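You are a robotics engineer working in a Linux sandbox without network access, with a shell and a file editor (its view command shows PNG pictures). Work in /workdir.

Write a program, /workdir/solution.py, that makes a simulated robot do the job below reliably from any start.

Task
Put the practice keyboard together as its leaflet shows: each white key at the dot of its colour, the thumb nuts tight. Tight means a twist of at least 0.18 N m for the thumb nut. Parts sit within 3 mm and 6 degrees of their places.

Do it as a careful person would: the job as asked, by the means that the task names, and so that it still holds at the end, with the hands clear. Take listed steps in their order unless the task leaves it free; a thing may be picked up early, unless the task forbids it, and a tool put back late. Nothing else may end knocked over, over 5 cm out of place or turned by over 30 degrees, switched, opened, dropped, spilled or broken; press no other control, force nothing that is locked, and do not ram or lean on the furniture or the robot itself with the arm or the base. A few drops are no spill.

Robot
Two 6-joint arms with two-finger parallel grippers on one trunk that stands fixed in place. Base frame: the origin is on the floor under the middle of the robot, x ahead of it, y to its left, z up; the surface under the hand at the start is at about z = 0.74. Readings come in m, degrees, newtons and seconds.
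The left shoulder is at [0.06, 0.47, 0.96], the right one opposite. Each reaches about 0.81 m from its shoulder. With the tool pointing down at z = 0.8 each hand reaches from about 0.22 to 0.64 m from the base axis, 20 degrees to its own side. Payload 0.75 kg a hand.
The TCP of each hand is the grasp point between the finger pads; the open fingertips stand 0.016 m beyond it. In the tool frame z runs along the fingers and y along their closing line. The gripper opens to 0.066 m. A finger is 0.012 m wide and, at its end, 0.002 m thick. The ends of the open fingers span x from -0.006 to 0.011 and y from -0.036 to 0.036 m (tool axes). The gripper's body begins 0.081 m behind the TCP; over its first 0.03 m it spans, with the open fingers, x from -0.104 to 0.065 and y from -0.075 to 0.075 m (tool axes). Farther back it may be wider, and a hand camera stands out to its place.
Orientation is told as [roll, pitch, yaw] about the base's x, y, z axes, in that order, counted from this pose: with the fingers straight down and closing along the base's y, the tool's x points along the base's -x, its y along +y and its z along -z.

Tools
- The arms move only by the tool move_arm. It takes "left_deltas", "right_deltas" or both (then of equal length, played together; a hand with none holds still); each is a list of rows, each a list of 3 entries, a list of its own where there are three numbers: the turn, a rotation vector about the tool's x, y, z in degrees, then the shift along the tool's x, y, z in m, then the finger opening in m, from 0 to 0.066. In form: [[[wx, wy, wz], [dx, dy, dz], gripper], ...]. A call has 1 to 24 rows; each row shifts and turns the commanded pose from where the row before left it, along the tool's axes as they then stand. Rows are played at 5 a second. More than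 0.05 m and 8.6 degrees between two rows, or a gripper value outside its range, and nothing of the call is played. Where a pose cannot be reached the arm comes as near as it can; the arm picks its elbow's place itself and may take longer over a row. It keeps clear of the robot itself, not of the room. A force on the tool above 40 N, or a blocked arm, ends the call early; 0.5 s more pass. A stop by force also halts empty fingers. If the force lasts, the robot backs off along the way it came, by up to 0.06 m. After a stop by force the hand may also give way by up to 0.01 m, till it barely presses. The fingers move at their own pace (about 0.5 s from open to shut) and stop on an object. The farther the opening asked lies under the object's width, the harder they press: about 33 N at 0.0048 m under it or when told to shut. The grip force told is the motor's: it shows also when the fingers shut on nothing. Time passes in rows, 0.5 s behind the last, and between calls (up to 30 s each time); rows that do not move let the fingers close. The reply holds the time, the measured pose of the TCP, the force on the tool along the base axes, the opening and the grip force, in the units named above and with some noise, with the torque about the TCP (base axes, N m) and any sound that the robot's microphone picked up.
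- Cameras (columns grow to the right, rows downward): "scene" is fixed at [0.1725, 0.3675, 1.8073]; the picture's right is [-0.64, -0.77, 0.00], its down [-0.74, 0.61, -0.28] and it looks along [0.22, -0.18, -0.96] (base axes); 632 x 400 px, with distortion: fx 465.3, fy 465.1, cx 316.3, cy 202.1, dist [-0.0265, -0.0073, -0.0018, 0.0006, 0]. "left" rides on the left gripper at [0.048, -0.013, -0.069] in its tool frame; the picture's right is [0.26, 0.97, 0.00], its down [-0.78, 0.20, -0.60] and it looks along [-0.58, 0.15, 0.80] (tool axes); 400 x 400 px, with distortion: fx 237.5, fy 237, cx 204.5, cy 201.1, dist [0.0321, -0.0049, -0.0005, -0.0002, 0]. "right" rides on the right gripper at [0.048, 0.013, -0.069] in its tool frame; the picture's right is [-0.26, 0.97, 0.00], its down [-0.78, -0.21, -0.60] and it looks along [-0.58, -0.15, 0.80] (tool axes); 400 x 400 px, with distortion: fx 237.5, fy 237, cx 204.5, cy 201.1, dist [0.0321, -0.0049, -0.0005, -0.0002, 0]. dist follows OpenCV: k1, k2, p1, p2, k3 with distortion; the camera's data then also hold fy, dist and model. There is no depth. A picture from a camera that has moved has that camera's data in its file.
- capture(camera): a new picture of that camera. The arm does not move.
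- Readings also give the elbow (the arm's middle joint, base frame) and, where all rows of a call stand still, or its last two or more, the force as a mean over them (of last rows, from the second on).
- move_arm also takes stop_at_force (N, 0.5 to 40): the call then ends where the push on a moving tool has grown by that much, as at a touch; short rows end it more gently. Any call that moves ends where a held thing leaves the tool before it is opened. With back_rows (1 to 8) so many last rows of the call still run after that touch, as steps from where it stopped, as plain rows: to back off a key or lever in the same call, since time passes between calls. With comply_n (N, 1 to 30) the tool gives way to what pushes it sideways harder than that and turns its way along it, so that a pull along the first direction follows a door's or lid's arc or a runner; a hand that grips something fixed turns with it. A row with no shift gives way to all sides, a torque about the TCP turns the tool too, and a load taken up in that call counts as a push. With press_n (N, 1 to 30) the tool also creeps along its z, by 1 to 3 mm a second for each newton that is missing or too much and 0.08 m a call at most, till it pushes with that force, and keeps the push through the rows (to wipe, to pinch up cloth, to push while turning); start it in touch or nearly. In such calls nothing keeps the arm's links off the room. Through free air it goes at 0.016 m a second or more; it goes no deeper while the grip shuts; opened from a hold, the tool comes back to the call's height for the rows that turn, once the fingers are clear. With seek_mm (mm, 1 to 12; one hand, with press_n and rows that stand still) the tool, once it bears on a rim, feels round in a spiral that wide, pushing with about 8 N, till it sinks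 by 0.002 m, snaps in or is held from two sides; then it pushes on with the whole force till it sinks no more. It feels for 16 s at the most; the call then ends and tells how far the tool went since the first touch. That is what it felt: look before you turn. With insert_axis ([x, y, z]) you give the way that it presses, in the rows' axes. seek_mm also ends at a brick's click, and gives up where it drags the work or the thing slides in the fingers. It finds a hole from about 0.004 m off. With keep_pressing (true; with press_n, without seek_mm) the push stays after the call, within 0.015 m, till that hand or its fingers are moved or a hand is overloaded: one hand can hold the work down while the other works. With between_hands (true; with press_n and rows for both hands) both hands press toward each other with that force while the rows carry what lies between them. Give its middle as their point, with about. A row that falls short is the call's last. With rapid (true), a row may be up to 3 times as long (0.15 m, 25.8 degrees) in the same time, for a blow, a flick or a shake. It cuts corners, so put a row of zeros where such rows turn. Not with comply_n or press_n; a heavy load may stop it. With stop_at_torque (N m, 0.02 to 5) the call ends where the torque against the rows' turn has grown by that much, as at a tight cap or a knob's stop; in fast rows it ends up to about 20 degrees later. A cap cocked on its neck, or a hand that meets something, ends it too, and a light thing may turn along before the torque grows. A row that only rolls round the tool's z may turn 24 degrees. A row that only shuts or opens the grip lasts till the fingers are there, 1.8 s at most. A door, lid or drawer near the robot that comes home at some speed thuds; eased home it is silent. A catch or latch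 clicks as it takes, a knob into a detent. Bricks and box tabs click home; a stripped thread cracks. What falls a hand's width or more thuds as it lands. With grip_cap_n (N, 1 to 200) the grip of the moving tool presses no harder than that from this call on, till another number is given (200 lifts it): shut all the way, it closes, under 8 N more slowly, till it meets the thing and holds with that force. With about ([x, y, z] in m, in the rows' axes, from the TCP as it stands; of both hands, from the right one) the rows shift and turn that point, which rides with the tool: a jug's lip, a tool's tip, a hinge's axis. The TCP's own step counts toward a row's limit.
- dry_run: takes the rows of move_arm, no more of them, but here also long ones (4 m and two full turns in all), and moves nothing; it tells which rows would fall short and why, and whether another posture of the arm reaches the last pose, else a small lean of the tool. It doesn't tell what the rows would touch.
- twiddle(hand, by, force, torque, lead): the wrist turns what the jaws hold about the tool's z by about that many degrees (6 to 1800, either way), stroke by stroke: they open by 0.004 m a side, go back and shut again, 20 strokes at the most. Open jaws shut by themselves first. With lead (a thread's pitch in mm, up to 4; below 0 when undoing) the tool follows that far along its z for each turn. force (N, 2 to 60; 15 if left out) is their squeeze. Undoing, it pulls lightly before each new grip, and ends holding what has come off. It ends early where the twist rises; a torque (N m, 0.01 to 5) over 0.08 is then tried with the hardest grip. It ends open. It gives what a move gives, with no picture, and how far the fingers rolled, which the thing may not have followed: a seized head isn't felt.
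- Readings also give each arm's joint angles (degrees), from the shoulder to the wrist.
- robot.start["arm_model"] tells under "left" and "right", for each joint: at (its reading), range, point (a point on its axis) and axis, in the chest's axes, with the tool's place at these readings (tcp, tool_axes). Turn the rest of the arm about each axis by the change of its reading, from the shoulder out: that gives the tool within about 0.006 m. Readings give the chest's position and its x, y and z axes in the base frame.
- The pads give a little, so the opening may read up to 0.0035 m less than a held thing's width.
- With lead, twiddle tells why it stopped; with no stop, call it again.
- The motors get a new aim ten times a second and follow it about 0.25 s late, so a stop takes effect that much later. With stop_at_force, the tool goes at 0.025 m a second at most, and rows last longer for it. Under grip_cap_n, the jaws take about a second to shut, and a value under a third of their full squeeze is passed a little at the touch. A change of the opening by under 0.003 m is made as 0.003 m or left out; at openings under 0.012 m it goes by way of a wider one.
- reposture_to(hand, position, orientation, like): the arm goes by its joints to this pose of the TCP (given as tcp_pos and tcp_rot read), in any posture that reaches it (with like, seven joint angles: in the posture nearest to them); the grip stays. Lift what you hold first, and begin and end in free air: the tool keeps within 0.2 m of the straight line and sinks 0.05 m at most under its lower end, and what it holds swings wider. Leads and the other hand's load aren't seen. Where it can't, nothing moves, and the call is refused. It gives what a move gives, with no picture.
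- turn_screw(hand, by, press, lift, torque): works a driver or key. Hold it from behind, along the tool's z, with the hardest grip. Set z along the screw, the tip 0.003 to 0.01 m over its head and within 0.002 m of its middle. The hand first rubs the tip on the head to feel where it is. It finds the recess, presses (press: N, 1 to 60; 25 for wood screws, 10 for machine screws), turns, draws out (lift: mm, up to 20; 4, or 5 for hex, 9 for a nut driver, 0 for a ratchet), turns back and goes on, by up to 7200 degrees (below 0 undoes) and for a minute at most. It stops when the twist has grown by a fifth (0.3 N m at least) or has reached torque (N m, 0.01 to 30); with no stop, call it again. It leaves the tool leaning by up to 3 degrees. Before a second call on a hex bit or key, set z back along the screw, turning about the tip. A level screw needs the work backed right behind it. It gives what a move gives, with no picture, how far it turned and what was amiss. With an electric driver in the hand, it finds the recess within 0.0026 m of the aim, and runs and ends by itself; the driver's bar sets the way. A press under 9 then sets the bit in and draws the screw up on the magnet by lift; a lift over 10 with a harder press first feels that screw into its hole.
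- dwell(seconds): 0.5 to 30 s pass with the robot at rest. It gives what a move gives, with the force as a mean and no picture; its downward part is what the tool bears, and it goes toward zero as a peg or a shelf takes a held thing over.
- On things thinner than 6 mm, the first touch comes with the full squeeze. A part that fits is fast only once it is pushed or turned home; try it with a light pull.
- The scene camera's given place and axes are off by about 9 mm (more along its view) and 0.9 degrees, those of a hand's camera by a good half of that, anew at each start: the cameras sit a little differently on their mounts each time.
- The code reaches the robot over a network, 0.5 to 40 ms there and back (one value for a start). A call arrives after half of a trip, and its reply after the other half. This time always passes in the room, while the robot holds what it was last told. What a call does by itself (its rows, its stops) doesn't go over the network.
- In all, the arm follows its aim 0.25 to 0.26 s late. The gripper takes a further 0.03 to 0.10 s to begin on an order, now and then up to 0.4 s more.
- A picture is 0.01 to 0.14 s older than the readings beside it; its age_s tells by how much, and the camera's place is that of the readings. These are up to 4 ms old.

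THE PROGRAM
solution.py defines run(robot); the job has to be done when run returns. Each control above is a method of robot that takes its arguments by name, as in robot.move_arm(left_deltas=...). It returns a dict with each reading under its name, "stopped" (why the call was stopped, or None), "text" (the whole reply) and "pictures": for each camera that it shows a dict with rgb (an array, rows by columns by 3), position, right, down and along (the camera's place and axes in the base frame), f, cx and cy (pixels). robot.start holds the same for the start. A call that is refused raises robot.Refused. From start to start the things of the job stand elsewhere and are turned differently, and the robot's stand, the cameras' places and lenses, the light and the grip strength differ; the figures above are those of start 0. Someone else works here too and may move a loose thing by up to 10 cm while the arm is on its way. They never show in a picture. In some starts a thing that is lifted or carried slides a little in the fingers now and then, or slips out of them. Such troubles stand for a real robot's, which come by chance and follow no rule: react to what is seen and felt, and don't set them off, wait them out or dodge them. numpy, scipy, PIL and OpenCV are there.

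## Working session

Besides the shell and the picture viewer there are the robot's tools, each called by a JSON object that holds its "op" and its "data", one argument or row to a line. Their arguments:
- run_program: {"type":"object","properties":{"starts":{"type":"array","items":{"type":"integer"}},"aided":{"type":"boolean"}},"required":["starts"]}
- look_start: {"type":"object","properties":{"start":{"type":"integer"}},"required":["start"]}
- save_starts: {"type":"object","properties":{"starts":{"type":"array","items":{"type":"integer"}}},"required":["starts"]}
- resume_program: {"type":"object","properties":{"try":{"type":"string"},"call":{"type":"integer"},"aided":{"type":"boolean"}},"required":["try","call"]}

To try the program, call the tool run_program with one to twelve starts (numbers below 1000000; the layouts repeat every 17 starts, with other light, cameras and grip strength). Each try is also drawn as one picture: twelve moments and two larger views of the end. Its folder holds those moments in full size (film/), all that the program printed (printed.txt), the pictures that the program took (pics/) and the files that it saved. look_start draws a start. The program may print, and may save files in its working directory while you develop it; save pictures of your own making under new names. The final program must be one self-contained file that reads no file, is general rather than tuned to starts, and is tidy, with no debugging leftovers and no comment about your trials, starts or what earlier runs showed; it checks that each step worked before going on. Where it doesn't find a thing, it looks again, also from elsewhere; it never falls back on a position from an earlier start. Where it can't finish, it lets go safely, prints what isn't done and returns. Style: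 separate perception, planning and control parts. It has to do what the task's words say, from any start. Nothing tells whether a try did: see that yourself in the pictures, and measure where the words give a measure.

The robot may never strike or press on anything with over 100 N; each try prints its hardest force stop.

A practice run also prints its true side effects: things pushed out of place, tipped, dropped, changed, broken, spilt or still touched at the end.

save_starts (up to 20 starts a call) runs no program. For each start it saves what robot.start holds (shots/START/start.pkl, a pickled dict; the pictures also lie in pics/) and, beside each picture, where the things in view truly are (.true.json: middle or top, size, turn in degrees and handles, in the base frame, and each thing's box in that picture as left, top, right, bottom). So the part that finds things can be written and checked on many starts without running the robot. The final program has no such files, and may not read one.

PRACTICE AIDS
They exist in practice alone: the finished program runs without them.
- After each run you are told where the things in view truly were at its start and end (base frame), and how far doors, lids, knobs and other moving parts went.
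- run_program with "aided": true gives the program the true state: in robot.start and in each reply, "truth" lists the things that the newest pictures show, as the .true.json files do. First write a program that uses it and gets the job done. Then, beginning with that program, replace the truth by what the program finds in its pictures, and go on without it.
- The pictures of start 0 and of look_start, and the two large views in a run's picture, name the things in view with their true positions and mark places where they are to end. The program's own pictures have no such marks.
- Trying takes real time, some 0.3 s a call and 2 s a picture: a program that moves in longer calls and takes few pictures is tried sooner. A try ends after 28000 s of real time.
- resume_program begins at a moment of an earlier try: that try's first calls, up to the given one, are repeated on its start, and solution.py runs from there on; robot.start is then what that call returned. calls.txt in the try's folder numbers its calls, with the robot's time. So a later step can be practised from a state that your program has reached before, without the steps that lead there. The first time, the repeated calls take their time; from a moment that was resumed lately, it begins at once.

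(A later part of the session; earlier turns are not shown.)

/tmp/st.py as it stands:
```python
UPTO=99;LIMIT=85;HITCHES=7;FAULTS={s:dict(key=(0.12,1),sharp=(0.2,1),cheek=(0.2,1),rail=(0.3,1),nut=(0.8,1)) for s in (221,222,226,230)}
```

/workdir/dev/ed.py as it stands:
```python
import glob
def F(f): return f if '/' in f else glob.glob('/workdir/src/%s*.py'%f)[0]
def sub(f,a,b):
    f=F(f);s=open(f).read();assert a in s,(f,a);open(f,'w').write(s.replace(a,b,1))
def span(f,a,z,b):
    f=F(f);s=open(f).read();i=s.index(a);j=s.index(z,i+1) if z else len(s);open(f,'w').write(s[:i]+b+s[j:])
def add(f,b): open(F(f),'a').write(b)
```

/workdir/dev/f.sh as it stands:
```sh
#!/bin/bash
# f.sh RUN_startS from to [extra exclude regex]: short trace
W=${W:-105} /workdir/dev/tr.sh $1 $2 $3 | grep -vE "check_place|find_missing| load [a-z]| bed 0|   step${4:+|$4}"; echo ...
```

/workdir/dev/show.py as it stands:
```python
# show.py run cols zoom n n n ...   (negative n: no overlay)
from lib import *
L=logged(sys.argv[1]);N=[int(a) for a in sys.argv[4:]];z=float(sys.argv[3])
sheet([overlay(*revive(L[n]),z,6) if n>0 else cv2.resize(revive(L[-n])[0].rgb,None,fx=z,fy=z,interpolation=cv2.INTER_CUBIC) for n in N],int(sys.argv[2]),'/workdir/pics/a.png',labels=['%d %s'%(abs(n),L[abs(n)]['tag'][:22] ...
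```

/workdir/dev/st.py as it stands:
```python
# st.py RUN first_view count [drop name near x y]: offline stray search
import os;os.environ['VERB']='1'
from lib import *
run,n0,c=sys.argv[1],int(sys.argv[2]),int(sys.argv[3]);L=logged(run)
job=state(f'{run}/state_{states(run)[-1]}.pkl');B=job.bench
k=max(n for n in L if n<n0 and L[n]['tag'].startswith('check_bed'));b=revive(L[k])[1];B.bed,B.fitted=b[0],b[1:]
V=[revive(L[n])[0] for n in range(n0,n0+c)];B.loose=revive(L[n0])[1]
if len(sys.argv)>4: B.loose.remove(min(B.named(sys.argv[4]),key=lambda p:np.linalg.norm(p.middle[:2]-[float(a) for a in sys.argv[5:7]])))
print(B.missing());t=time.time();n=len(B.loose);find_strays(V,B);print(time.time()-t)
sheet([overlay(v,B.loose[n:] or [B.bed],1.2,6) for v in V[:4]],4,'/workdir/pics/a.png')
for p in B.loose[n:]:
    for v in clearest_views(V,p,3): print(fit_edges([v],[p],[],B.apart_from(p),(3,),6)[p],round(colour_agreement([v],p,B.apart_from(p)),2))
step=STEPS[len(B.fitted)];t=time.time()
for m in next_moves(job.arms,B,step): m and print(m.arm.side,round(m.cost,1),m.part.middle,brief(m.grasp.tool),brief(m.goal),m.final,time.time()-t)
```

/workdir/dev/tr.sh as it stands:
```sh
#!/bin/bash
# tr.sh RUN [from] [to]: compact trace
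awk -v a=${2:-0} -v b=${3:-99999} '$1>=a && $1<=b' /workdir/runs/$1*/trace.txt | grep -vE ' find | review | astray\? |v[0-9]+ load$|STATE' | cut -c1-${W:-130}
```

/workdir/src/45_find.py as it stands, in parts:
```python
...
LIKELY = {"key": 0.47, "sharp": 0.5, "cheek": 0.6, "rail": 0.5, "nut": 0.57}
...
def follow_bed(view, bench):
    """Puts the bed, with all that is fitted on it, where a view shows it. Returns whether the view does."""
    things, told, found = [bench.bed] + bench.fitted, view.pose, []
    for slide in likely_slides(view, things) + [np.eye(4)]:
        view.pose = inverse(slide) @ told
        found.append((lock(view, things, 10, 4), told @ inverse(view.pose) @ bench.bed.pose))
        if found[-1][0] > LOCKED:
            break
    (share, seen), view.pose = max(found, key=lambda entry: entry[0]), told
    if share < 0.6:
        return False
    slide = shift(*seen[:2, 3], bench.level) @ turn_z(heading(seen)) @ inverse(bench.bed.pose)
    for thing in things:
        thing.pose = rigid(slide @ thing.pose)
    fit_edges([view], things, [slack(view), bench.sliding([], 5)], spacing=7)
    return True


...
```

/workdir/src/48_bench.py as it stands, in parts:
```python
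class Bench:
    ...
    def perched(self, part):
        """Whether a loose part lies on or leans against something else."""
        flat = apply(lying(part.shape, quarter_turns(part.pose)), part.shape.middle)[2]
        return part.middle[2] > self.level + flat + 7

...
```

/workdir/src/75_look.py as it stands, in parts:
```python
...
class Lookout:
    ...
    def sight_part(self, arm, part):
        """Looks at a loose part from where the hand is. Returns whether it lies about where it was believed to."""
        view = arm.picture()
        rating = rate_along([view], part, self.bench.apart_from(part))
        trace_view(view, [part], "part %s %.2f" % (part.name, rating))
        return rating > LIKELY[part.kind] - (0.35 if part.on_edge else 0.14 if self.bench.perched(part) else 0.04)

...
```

```bash
cd /workdir; W=140 dev/f.sh 035_start226 835 1200 "find |holes|stray\?|astray|  turn|check_bed|v[0-9]+ nut 0.[5-9]" | head -70; cd dev; python3 show.py 035_start226 3 1.3 206 221 -252
```

```text
837 1628s gripped 25.0 [-0.  -0.2  1.3] 22.9
841 1633s INJECT nut 0.48 (397.6 14.7 888.0 | -179.7 31.1 87.1)
843 1634s HITCH fit the left arm did not get through
852 1649s stray 0.77 nut (397.9 9.8 810.1 | 16.1 -11.6 -150.1)
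852 1649s STEP nut nut left False False 1.3 (-2.0 -2.7 21.7 | 180.0 1.7 53.6)
855 1671s v310 part nut 0.76
859 1676s gripped 24.8 [-0.9  0.9  0.3] 23.0
875 1701s STEP nut nut left True False 1.2 (-4.5 0.0 17.8 | 180.0 -10.0 -0.0)
877 1705s v315 part nut 0.74
881 1710s gripped 24.6 [-0.9 -0.  -0.2] 23.5
899 1740s SCREW left (-3.0 0.0 18.5 | 180.0 0.0 -0.0) 320 136
910 1761s stroke 0.03 gap 5.84
918 1777s stroke 0.05 gap 5.58
926 1794s stroke 0.05 gap 4.57
934 1810s stroke 0.05 gap 4.06
942 1826s stroke 0.04 gap 3.96
950 1842s stroke 0.06 gap 2.51
959 1859s stroke 0.01 gap 2.27
967 1875s stroke 0.03 gap 1.81
975 1891s stroke 0.04 gap 1.6
983 1908s stroke 0.03 gap 1.52
991 1924s stroke 0.07 gap 0.88
999 1941s stroke 0.17 gap 0.39
1009 1952s HITCH tighten the fingers have lost the nut
1020 1972s SCREW left (-3.0 0.0 18.5 | 180.0 0.0 -0.0) 320 136
1037 2003s stroke 0.27 gap 0.71
1049 2016s stroke 0.27 gap 0.47
1050 2019s STEP nut nut right True False 2.5 (-6.6 0.0 16.3 | 180.0 -26.0 -0.0)
1053 2028s v346 part nut 0.83
1057 2034s gripped 25.0 [-0.9  0.2 -0.4] 23.5
1073 2055s SCREW left (1.9 0.0 18.8 | 180.0 30.0 0.0) 200 64
1085 2086s stroke 0.05 gap 7.01
1092 2103s stroke -0.02 gap 6.44
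1099 2121s stroke -0.08 gap 6.36
1106 2138s stroke 0.03 gap 6.01
1113 2156s stroke 0.04 gap 5.54
1120 2175s stroke 0.01 gap 4.89
1127 2192s stroke 0.04 gap 4.94
1134 2213s stroke 0.06 gap 4.17
1141 2231s stroke 0.06 gap 4.07
1148 2248s stroke 0.04 gap 3.74
1155 2268s stroke 0.14 gap 3.36
1166 2282s stroke 0.09 gap 3.13
1173 2300s stroke 0.12 gap 2.71
1184 2318s stroke 0.08 gap 2.56
1191 2336s stroke 0.05 gap 2.27
1195 2346s TIME LIMIT
1195 2346s END real 5110 cpu 477
...
```

View /workdir/pics/a.png

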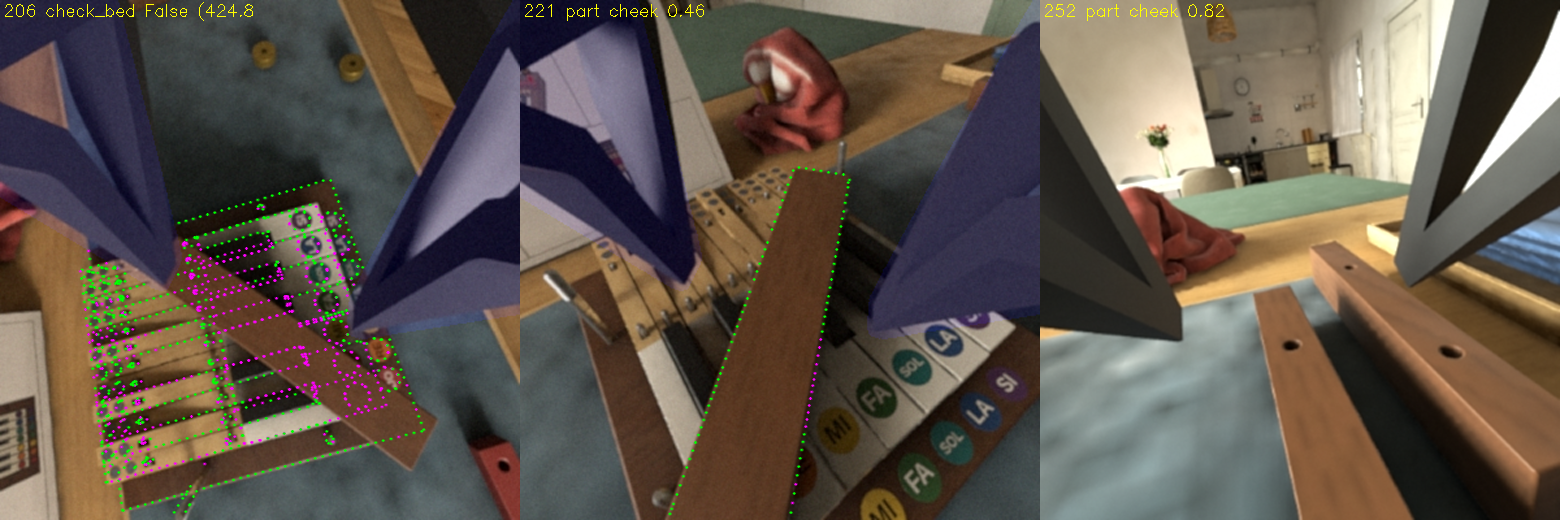

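```bash
cd /workdir/dev; python3 - <<'E'
from ed import *
sub('75','''rating > LIKELY[part.kind] - (0.35 if part.on_edge else 0.14 if self.bench.perched(part) else 0.04)''','''rating > (0.22 if part.on_edge else 0.35 if self.bench.perched(part) else LIKELY[part.kind] - 0.04)''')
sub('45','''    if share < 0.6:
        return False''','''    if share < 0.53:
        return False''')
E
cd ..; awk '$1>=992 && $1<=1050' runs/035_start226/trace.txt | grep -E "turn|stroke|HITCH" | cut -c1-70 | paste - - ; W=140 dev/f.sh 035_start221 100 300 "find |holes|stray\?|astray|  turn|check_bed" | head -70
```

```text
992 1927s   turn 37 0.05 0.08 24.6 [ 0.7  0.7 -0.5]	993 1929s   turn 37 -0.01 0.02 24.6 [ 1.3  0.8 -0.1]
994 1931s   turn 37 -0.03 0.0 24.6 [ 1.7  0.2 -0.1]	995 1932s   turn 37 0.0 0.04 24.6 [ 1.8 -0.4 -0.1]
996 1934s   turn 37 0.17 0.22 24.6 [ 1.4 -0.8  0.2]	999 1941s stroke 0.17 gap 0.39
1001 1944s   turn 22 0.3 0.35 24.6 [-1.3  3.1 -2.7]	1002 1945s   turn 4 0.33 0.38 24.8 [-1.2  3.7 -2.6]
1003 1946s   turn 4 0.31 0.36 25.0 [-1.2  4.6 -2.7]	1004 1947s   turn 4 0.18 0.21 24.4 [-0.7  5.9 -2.7]
1005 1948s   turn 4 0.27 0.3 24.1 [-0.3  6.8 -2.5]	1006 1949s   turn 4 0.23 0.26 24.1 [-0.2  7.7 -2.5]
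1007 1950s   turn 4 0.13 0.16 23.7 [ 1.   8.  -2.8]	1008 1951s   turn 4 0.01 0.04 22.7 [ 2.1  9.  -2.7]
1009 1952s HITCH tighten the fingers have lost the nut	1025 1986s   turn 37 0.1 0.15 25.0 [ 0.4 -0.   0.2]
1026 1988s   turn 37 0.06 0.16 24.6 [-0.1 -1.8  0.2]	1027 1990s   turn 37 0.27 0.37 24.8 [-0.2 -0.8  0.5]
1028 1991s   turn 4 0.25 0.3 25.0 [-0.5 -0.6  0.4]	1029 1992s   turn 4 0.16 0.21 25.2 [-0.1 -0.7  0.7]
1030 1993s   turn 4 0.07 0.12 25.0 [-0.4 -0.6  0.7]	1031 1994s   turn 4 0.06 0.11 25.0 [ 0.3 -0.4  0.4]
1032 1995s   turn 4 0.06 0.11 24.6 [ 0.2 -0.4  0.5]	1033 1996s   turn 4 0.22 0.27 24.6 [-0.  -0.5  0.4]
1034 1997s   turn 4 0.25 0.3 24.6 [-0.1 -0.4  0.4]	1035 1998s   turn 4 0.27 0.32 25.0 [-0.1 -0.3  0.3]
1037 2003s stroke 0.27 gap 0.71	1039 2006s   turn 22 0.27 0.37 24.6 [-0.1  0.9 -1.6]
1040 2007s   turn 4 0.17 0.27 25.0 [ 0.1  1.3 -0.6]	1041 2008s   turn 4 0.13 0.23 25.2 [ 0.4  0.9 -0.7]
1042 2009s   turn 4 0.02 0.17 25.2 [ 0.3  1.2 -0.5]	1043 2010s   turn 4 -0.08 0.08 24.8 [0.1 1.2 0.3]
1044 2011s   turn 4 -0.02 0.13 24.6 [0.4 1.1 0.2]	1045 2012s   turn 4 0.05 0.21 24.6 [0.4 1.5 0. ]
1046 2013s   turn 4 0.21 0.36 24.6 [ 0.6  1.6 -0. ]	1047 2014s   turn 4 0.05 0.2 25.0 [0.8 1.  0.2]
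1049 2016s stroke 0.27 gap 0.47	
103 202s INJECT re 0.35 (416.1 337.2 879.1 | -179.7 0.1 -0.2)
105 204s HITCH fit the left arm did not get through
115 218s STEP re re left False True 2.2 (112.0 11.5 9.0 | 90.0 0.0 0.0)
119 243s v21 part re 0.70
123 253s gripped 7.6 [-3.2 -1.9 -1.4] 21.3
123 253s HITCH fit the fingers did not close on the re
133 272s STEP re re left False True 1.2 (118.0 11.5 9.0 | -90.0 0.0 -180.0)
136 290s v26 part re 0.61
141 297s HITCH fit the fingers do not get down to the re
151 314s SHOVE re left (333.6 319.0 761.6 | 91.6 1.3 -0.3) (362.9 318.9 761.6 | 91.6 1.3 -0.3)
169 358s STEP re re left False True 1.5 (87.0 11.5 9.0 | 90.0 0.0 0.0)
173 381s v34 part re 0.67
179 393s gripped 11.700000000000001 [-3.7 -1.8 -4.3] 22.5
179 393s HITCH fit the fingers did not close on the re
189 413s STEP re re left False True 1.4 (118.0 -11.5 9.0 | 90.0 0.0 180.0)
192 430s v39 part re 0.65
194 434s   ! move_arm stopped in row 5 (left hand): the force on the tool passed its limit at 49 N (the readings are from after the stop); t
194 434s HITCH fit the fingers do not get down to the re
204 448s SHOVE re left (356.0 299.5 759.2 | -88.8 0.6 -0.5) (401.0 299.2 759.2 | -88.8 0.6 -0.5)
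222 489s STEP re re left False True -1.3 (162.0 11.5 9.0 | 90.0 0.0 0.0)
224 500s v47 part re 0.74
228 505s gripped 17.5 [ 0.1 -0.  -0.4] 22.2
236 518s v51 offer 0.73 (-0.4 -3.5 1.1 | -0.3 -0.5 0.4)
239 523s gripped 12.200000000000001 [-0.   0.5 -0.6] 22.2
252 552s STEP re re left True False 1.2 (142.8 0.0 23.0 | 180.0 -15.0 180.0)
255 561s v53 part re 0.86
260 567s gripped 12.200000000000001 [ 0.8  1.1 -0.3] 21.7
262 570s   ! move_arm stopped in row 6 (left hand): the held thing left the tool; the commanded pose is now the measured one stopped in row 
262 570s HITCH fit the re has slipped
273 593s STEP re re left True False 1.3 (129.9 0.0 23.1 | 180.0 -12.0 -0.0)
276 613s v59 part re 0.83
280 618s gripped 12.200000000000001 [ 0.7 -1.1  0.9] 22.4
293 638s release 0.5 [-0.1 -0.  -1. ]
300 647s seated [[0.66, 0.75]] 0.66 (-0.0 -0.0 0.8 | 0.9 -0.0 -0.1)
300 647s v70 seated
300 647s STEP mi mi left True False 0.9 (77.9 0.0 23.1 | 180.0 -12.0 -0.0)
...
```

```bash
cd /workdir; ls; wc -l src/*; cat mk.sh; cat dev/full.sh
```

```text
__pycache__
dev
mk.sh
old
pics
runs
shots
solution.py
src
start0
    14 src/00_head.py
    79 src/10_space.py
    33 src/15_looks.py
    91 src/20_shapes.py
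   114 src/22_kit.py
    79 src/30_kinematics.py
    38 src/32_hand.py
   336 src/40_fit.py
   385 src/45_find.py
   147 src/46_stray.py
    81 src/48_bench.py
   121 src/50_plan.py
   325 src/55_grasp.py
   228 src/70_arm.py
   271 src/75_look.py
   269 src/80_skills.py
    76 src/85_screw.py
   136 src/90_run.py
  2823 total
#!/bin/bash
# mk.sh [dev files]: builds solution.py
cd /workdir; if [ $# -gt 0 ]; then (echo "import os; os.environ['OPENBLAS_NUM_THREADS']='1'"; cat src/*.py "$@") > solution.py; else cat src/*.py > solution.py; fi; python3 -m py_compile solution.py
#!/bin/bash
# full.sh UPTO LIMIT_MINUTES [HITCHES] [FAULTS]: builds solution.py with the harness for whole tries
cd /workdir; echo "UPTO=$1;LIMIT=$2;HITCHES=${3:-4};FAULTS=${4:-dict()}" > /tmp/st.py && ./mk.sh dev/h.py /tmp/st.py; date
```

```bash
cd /workdir; cat src/80_skills.py
```

```text
# ======================================================================
# Control: taking, setting down and fitting parts
# ======================================================================

class Lowering:
    """Brings the part in one hand down over its pins, first one pin and then the other."""

    def __init__(self, lookout, arm, step, goal):
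        self.lookout, self.bench, self.arm, self.part = lookout, lookout.bench, arm, arm.held
        self.seat = inverse(self.bench.bed.pose) @ goal
        self.seat[2, 3] = step.seat[2, 3]
        camera = apply(self.seat @ inverse(arm.hold), arm.kinematics.mount[:3, 3])
        self.pins = np.array(sorted(step.pins, key=lambda pin: (-pin[2], np.linalg.norm(pin - camera))))
        self.span = self.pins[-1] - self.pins[0]
        self.first_depth = 5.0 if self.part.kind in ("key", "sharp") else 7.0
        # Where both pins are equally high, the part is tilted so that it meets the second one later.
        self.tilt = np.cross(self.span, UP) * max(0.0, 1.2 * self.first_depth + self.span[2]) / max(self.span @ self.span, 1)

    def over(self, height, aside=(0, 0), swing=0.0, tilted=1.0):
        """The tool pose that holds the first hole at a height over its pin, shifted aside or swung about the pin."""
        pivot = shift(*self.pins[0, :2], self.seat[2, 3])
        turn = pivot @ turn_z(swing) @ from_twist(np.r_[0, 0, 0, tilted * self.tilt]) @ inverse(pivot)
        return self.bench.bed.pose @ shift(*aside, height - self.seat[2, 3]) @ turn @ self.seat @ inverse(self.arm.hold)

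    @property
    def holes(self):
        """Where the lower ends of the part's holes were last seen, in the bed's frame."""
        holes = self.pins * (1, 1, 0) + UP * self.seat[2, 3]
        return apply(inverse(self.bench.bed.pose) @ self.part.pose @ inverse(self.seat), holes)

    @property
    def height(self):
        return self.holes[0, 2]

    def depths(self):
        """Looks, and returns how deep each pin is in its hole; zero or less where it isn't in."""
        self.lookout.sight_bed(self.arm)
        offsets = self.pins - self.holes
        trace("  holes", (-offsets).round(1).tolist(), self.arm.reply[self.arm.side + "_ft_force"])
        return offsets[:, 2] * (np.linalg.norm(offsets[:, :2], axis=1) < 4)

    def approach(self):
        arm, top = self.arm, self.pins[0, 2]
        self.lookout.send(arm, above(arm.kinematics, self.over(top), 38))
        self.lookout.sight_bed(arm, first=True)

    def feel_for_hole(self, height, radii):
        """Circles the part on the pin that holds it up. A soft arm gives way sideways as it presses, which is made up for."""
        aside = np.zeros(2)
        for radius in radii:
            miss = self.arm.miss(self.over(height))
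            trace("    step", miss.round(1), radius, self.arm.reply[self.arm.side + "_ft_force"])
            if miss[2] > -0.4 * self.first_depth:
                return
            aside = np.clip(aside + 0.8 * miss[:2], -4, 4)
            self.arm.steer([shift(*aside) @ self.over(height, radius * way) for _, way in circling(11)], True)

    def meet_first_pin(self):
        arm, top = self.arm, self.pins[0, 2]
        for radius in (1.0, 1.4, 1.9, 1.4, 2.4):
            arm.glide(self.over(top + 5 + 1.5 * arm.scatter))
            self.depths()
            way_there = [blend(arm.tool, self.over(top + 1), share) for share in np.linspace(0.25, 1, 6)]
            arm.steer(way_there + [self.over(top - depth) for depth in np.arange(self.first_depth + 1)], True)
            self.feel_for_hole(top - self.first_depth, (radius, radius + 0.7))
            if self.depths()[0] > 0.47 * self.first_depth:
                return
        raise Trouble(f"the {self.part.name} does not find its pin")

    def slide(self, end, tilted=1.0):
        """Takes the part along its pins to a height, in short steps, and jiggles it past the step in a stud."""
        arm, height, binds = self.arm, self.height, 0
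        while height != end:
            height = max(end, height - 9, SHANK_TOP - 6 if height > SHANK_TOP - 3 else end)
            arm.glide(self.over(height, tilted=tilted), 3, touching=True)
            if arm.held_up(self.over(height, tilted=tilted)):
                if self.part.kind not in ("cheek", "rail"):
                    return
                binds += 1
                self.depths()
                if binds > 8:
                    raise Trouble(f"the {self.part.name} binds on its pin")
                height = self.height
                self.jiggle(height, tilted, binds)
                self.depths()

    def jiggle(self, height, tilted, bearing):
        """Rubs the part to and fro over whatever holds it up, with a growing push."""
        self.arm.steer([self.over(height - 4 * share, (1.8 + 1.5 * share) * sway, 0, tilted)
                        for share, sway in crisscross(23, bearing)], True)

    def meet_second_pin(self, lowest):
        arm, (first, second) = self.arm, self.pins[:, 2]
        start, end = min(first - self.first_depth + 0.5, second + 3), max(lowest, second - 9)
        clear_of_neighbour = 0.6 * DEG * (self.part.kind == "key")
        for radius in (0.7, 1.4, 2.2, 3.0) + (4.0,) * (self.part.kind == "rail"):
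            if abs(self.height - start) > 2.5:
                self.slide(start)
            reach = radius / np.linalg.norm(self.span[:2]) + 0.15 * DEG
            arm.steer([self.over(start + (end - start) * share, (0, 0), clear_of_neighbour * share + reach * sway[1], 1 - share)
                       for share, sway in wiggle(22)], True)
            if self.depths().min() > 2.6:
                return
        raise Trouble(f"the {self.part.name} does not go down")

    def lowest(self):
        """The lowest height to which the hand can take the part and still open."""
        heights = self.seat[2, 3] + np.arange(0.5, 17)
        rooms = [hand_room(self.over(height, tilted=0), self.arm.width + 5, self.bench.apart_from(self.part)) for height in heights]
        return max([heights[0]] + [height + 1 for height, clear in zip(heights, rooms) if clear < 0.7])


class Fitter:
    """The hands' skills."""

    def __init__(self, lookout):
        self.lookout, self.bench = lookout, lookout.bench

    def widest_opening(self, tool, width, part):
        """The opening that leaves the fingers most room between a part and its neighbours."""
        others = self.bench.apart_from(part)
        return width + 2 * max((9, 7, 5, 4, 3), key=lambda gap: min(gap, hand_room(tool, width + 2 * gap, others, lambda points: self.bench.floor(points) - 5)))

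    def close_on(self, move, tool, wider=0.0):
        """Shuts the fingers, which are about at a tool pose, on a part. Returns by how much they missed that pose."""
        arm = move.arm
        arm.grip(0)
        trace("gripped", arm.width, arm.miss(tool).round(1), arm.reply[arm.side + "_gripper_force"])
        if not (-18 if move.part.on_edge else -4.5) < arm.width - move.grasp.width < 6 + wider:
            raise Trouble(f"the fingers did not close on the {move.part.name}")
        missed = from_twist(to_twist(inverse(arm.tool) @ tool) * (1, 0, 1, 0, 1, 0))
        arm.held, arm.hold, arm.errand = move.part, missed @ inverse(move.grasp.tool), move
        return missed

    def take(self, move):
        """Picks a loose part up."""
        arm, part, grasp = move.arm, move.part, move.grasp
        part.pose = min((part.pose @ turn for turn in symmetries(part.name)), key=lambda like: np.abs(like - move.start).sum())
        grip = inverse(part.pose) @ move.start @ grasp.tool
        arm.opening = WIDE_OPEN
        self.lookout.send(arm, above(arm.kinematics, backed_off(part.pose @ grip, 36), 14))
        if not self.lookout.sight_part(arm, part):
            raise Trouble(f"the {part.name} is not where it was")
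        tool = part.pose @ grip
        wider = 10 * np.abs(grip - grasp.tool)[:3, 1].max()
        arm.grip(self.widest_opening(tool, grasp.width + wider, part))
        if not (arm.glide(backed_off(tool, 26)) and arm.settle(tool, 1.7, 6)):
            raise Trouble(f"the fingers do not get down to the {part.name}")
        missed = self.close_on(move, tool, wider)
        if part.on_edge:
            arm.lift(45)
            return
        holds = [missed @ blend(inverse(grasp.tool), inverse(grip), share) for share in (1, 0.5)]
        if not self.lookout.fit_load(arm, arm.picture(), holds):
            arm.held = None
            raise Trouble(f"the {part.name} is not where it was")
        arm.lift(45)
        self.lookout.sight_load(arm, holds)

    def hand_over(self, offer, onward):
        """Passes the held part to the other hand."""
        giver, taker, part = offer.arm, onward.arm, offer.part
        self.lookout.send(giver, giver.kinematics.joints(offer.goal @ inverse(giver.hold)))
        self.lookout.sight_load(giver)
        taker.opening = WIDE_OPEN
        near = taker.kinematics.joints(part.pose @ onward.grasp.tool @ shift(z=-55))
        if near is None or not taker.travel(near, part.middle[2] + 20):
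            raise Trouble(f"the {taker.side} hand does not get to the {part.name}")
        self.lookout.sight_offer(taker, giver)
        tool = part.pose @ onward.grasp.tool
        taker.opening = onward.grasp.width + 20
        if not (taker.settle(tool @ shift(z=-26), 3) and taker.settle(tool, 1.7)):
            raise Trouble(f"the {taker.side} hand does not get to the {part.name}")
        self.close_on(onward._replace(start=onward.goal), tool)
        giver.held = None
        giver.grip(offer.grasp.width + 20)
        giver.glide(giver.tool @ shift(z=-60))

    def let_go(self, arm):
        """Opens the fingers just enough, and takes the hand up."""
        part, arm.held = arm.held, None
        part.pose = arm.tool @ arm.hold
        arm.grip(self.widest_opening(arm.tool, arm.width, part))
        arm.glide(shift(z=22) @ arm.tool, 6)
        arm.lift(25)
        arm.grip(WIDE_OPEN)

    def put_down(self, move):
        """Lays the held part down."""
        arm, part = move.arm, move.part
        self.lookout.send(arm, above(arm.kinematics, move.goal @ move.grasp.tool, 45))
        seen = self.lookout.fit_load(arm, arm.picture())
        tool = move.goal @ inverse(arm.hold)
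        if seen and arm.solve(tool) is not None and hand_room(tool, arm.width, self.bench.apart_from(part), self.bench.floor) > -3:
            arm.descend(tool, 7)
        else:
            arm.descend(move.goal @ move.grasp.tool, 35)
        self.let_go(arm)
        rest, level = lying(part.shape, quarter_turns(move.goal)), Part(part.name, move.goal).lowest
        part.pose = shift(*part.middle[:2], level) @ turn_z(heading(part.pose)) @ shift(*-apply(rest, part.shape.middle)[:2]) @ rest

    def shove(self, move):
        """Pushes a loose part along with the shut fingers, but not against anything that holds it."""
        arm, tool = move.arm, move.start @ move.grasp.tool
        arm.opening = 0
        self.lookout.send(arm, above(arm.kinematics, tool, 40))
        arm.descend(tool, 21)
        for share in np.linspace(0.2, 1, 5):
            if arm.near(tool, 4, 1.5):
                tool = blend(move.start, move.goal, share) @ move.grasp.tool
                arm.glide(tool, 4, touching=True)
        arm.lift(45)
        self.lookout.check_place(move.part.middle)

    def press(self, arm, part, tool, rise):
        """Pushes a part that stands `rise` too high down with the shut fingers, at the place where they held it."""
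        tip = apply(inverse(part.pose) @ tool, (PAD_MIDDLE, 0, FINGER[0, 0]))
        top = 60 - min(part.shape.cast(np.array([tip[0], 0, 60]), -UP[None])[0][0], 60)
        tool = shift(z=top - tip[2]) @ tool
        arm.opening = 0
        self.lookout.send(arm, above(arm.kinematics, tool, 25))
        arm.glide(shift(z=6) @ tool)
        for depth in np.arange(-2, rise + 2, 4):
            arm.steer([shift(*0.8 * sway, -depth - 4 * share) @ tool for share, sway in circling(8)], True)
            if arm.miss(shift(z=-depth - 4) @ tool)[2] < -7:
                break
        arm.lift(45)
        arm.grip(WIDE_OPEN)

    def seat(self, move, step):
        """Lowers the held part on to its pins, lets it go and sees that it is home."""
        arm, part = move.arm, move.part
        lowering = Lowering(self.lookout, arm, step, move.goal)
        lowering.approach()
        lowering.meet_first_pin()
        lowering.meet_second_pin(lowering.lowest())
        lowering.slide(lowering.lowest(), tilted=0)
        tool = lowering.over(lowering.lowest(), tilted=0)
        trace("release", lowering.lowest() - step.seat[2, 3], arm.miss(tool).round(1))
        self.let_go(arm)
        for presses_left in (2, 1, 0):
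            off = self.lookout.sight_seated(arm, part, lowering.seat)
            if off < (2.0 if presses_left else 2.8):
                return
            if off > 20 or not presses_left:
                raise Trouble(f"the {part.name} is not in its seat")
            self.press(arm, part, tool, off)

    def start_nut(self, move, step):
        """Slips the held nut over its stud, down to the start of the thread, and lets it go."""
        lowering = Lowering(self.lookout, move.arm, step, move.goal)
        lowering.approach()
        lowering.meet_first_pin()
        lowering.slide(step.seat[2, 3] + THREAD_LENGTH)
        if lowering.depths()[0] < 6:
            raise Trouble("the nut does not go down its stud")
        self.let_go(move.arm)

    def back_off(self, arm):
        """Takes a hand up from whatever it was doing, with its part if it still has one."""
        if arm.held and not arm.holding:
            arm.held.pose = arm.tool @ arm.hold
            self.bench.loose.remove(arm.held)
            arm.held = None
        if not arm.held and arm.opening < arm.width + 1 < WIDE_OPEN:
            arm.grip(arm.width + 8)
        arm.lift(np.clip(self.bench.level + HIGH_ENOUGH + 30 - arm.tool[2, 3], 0, 75), 6)
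```

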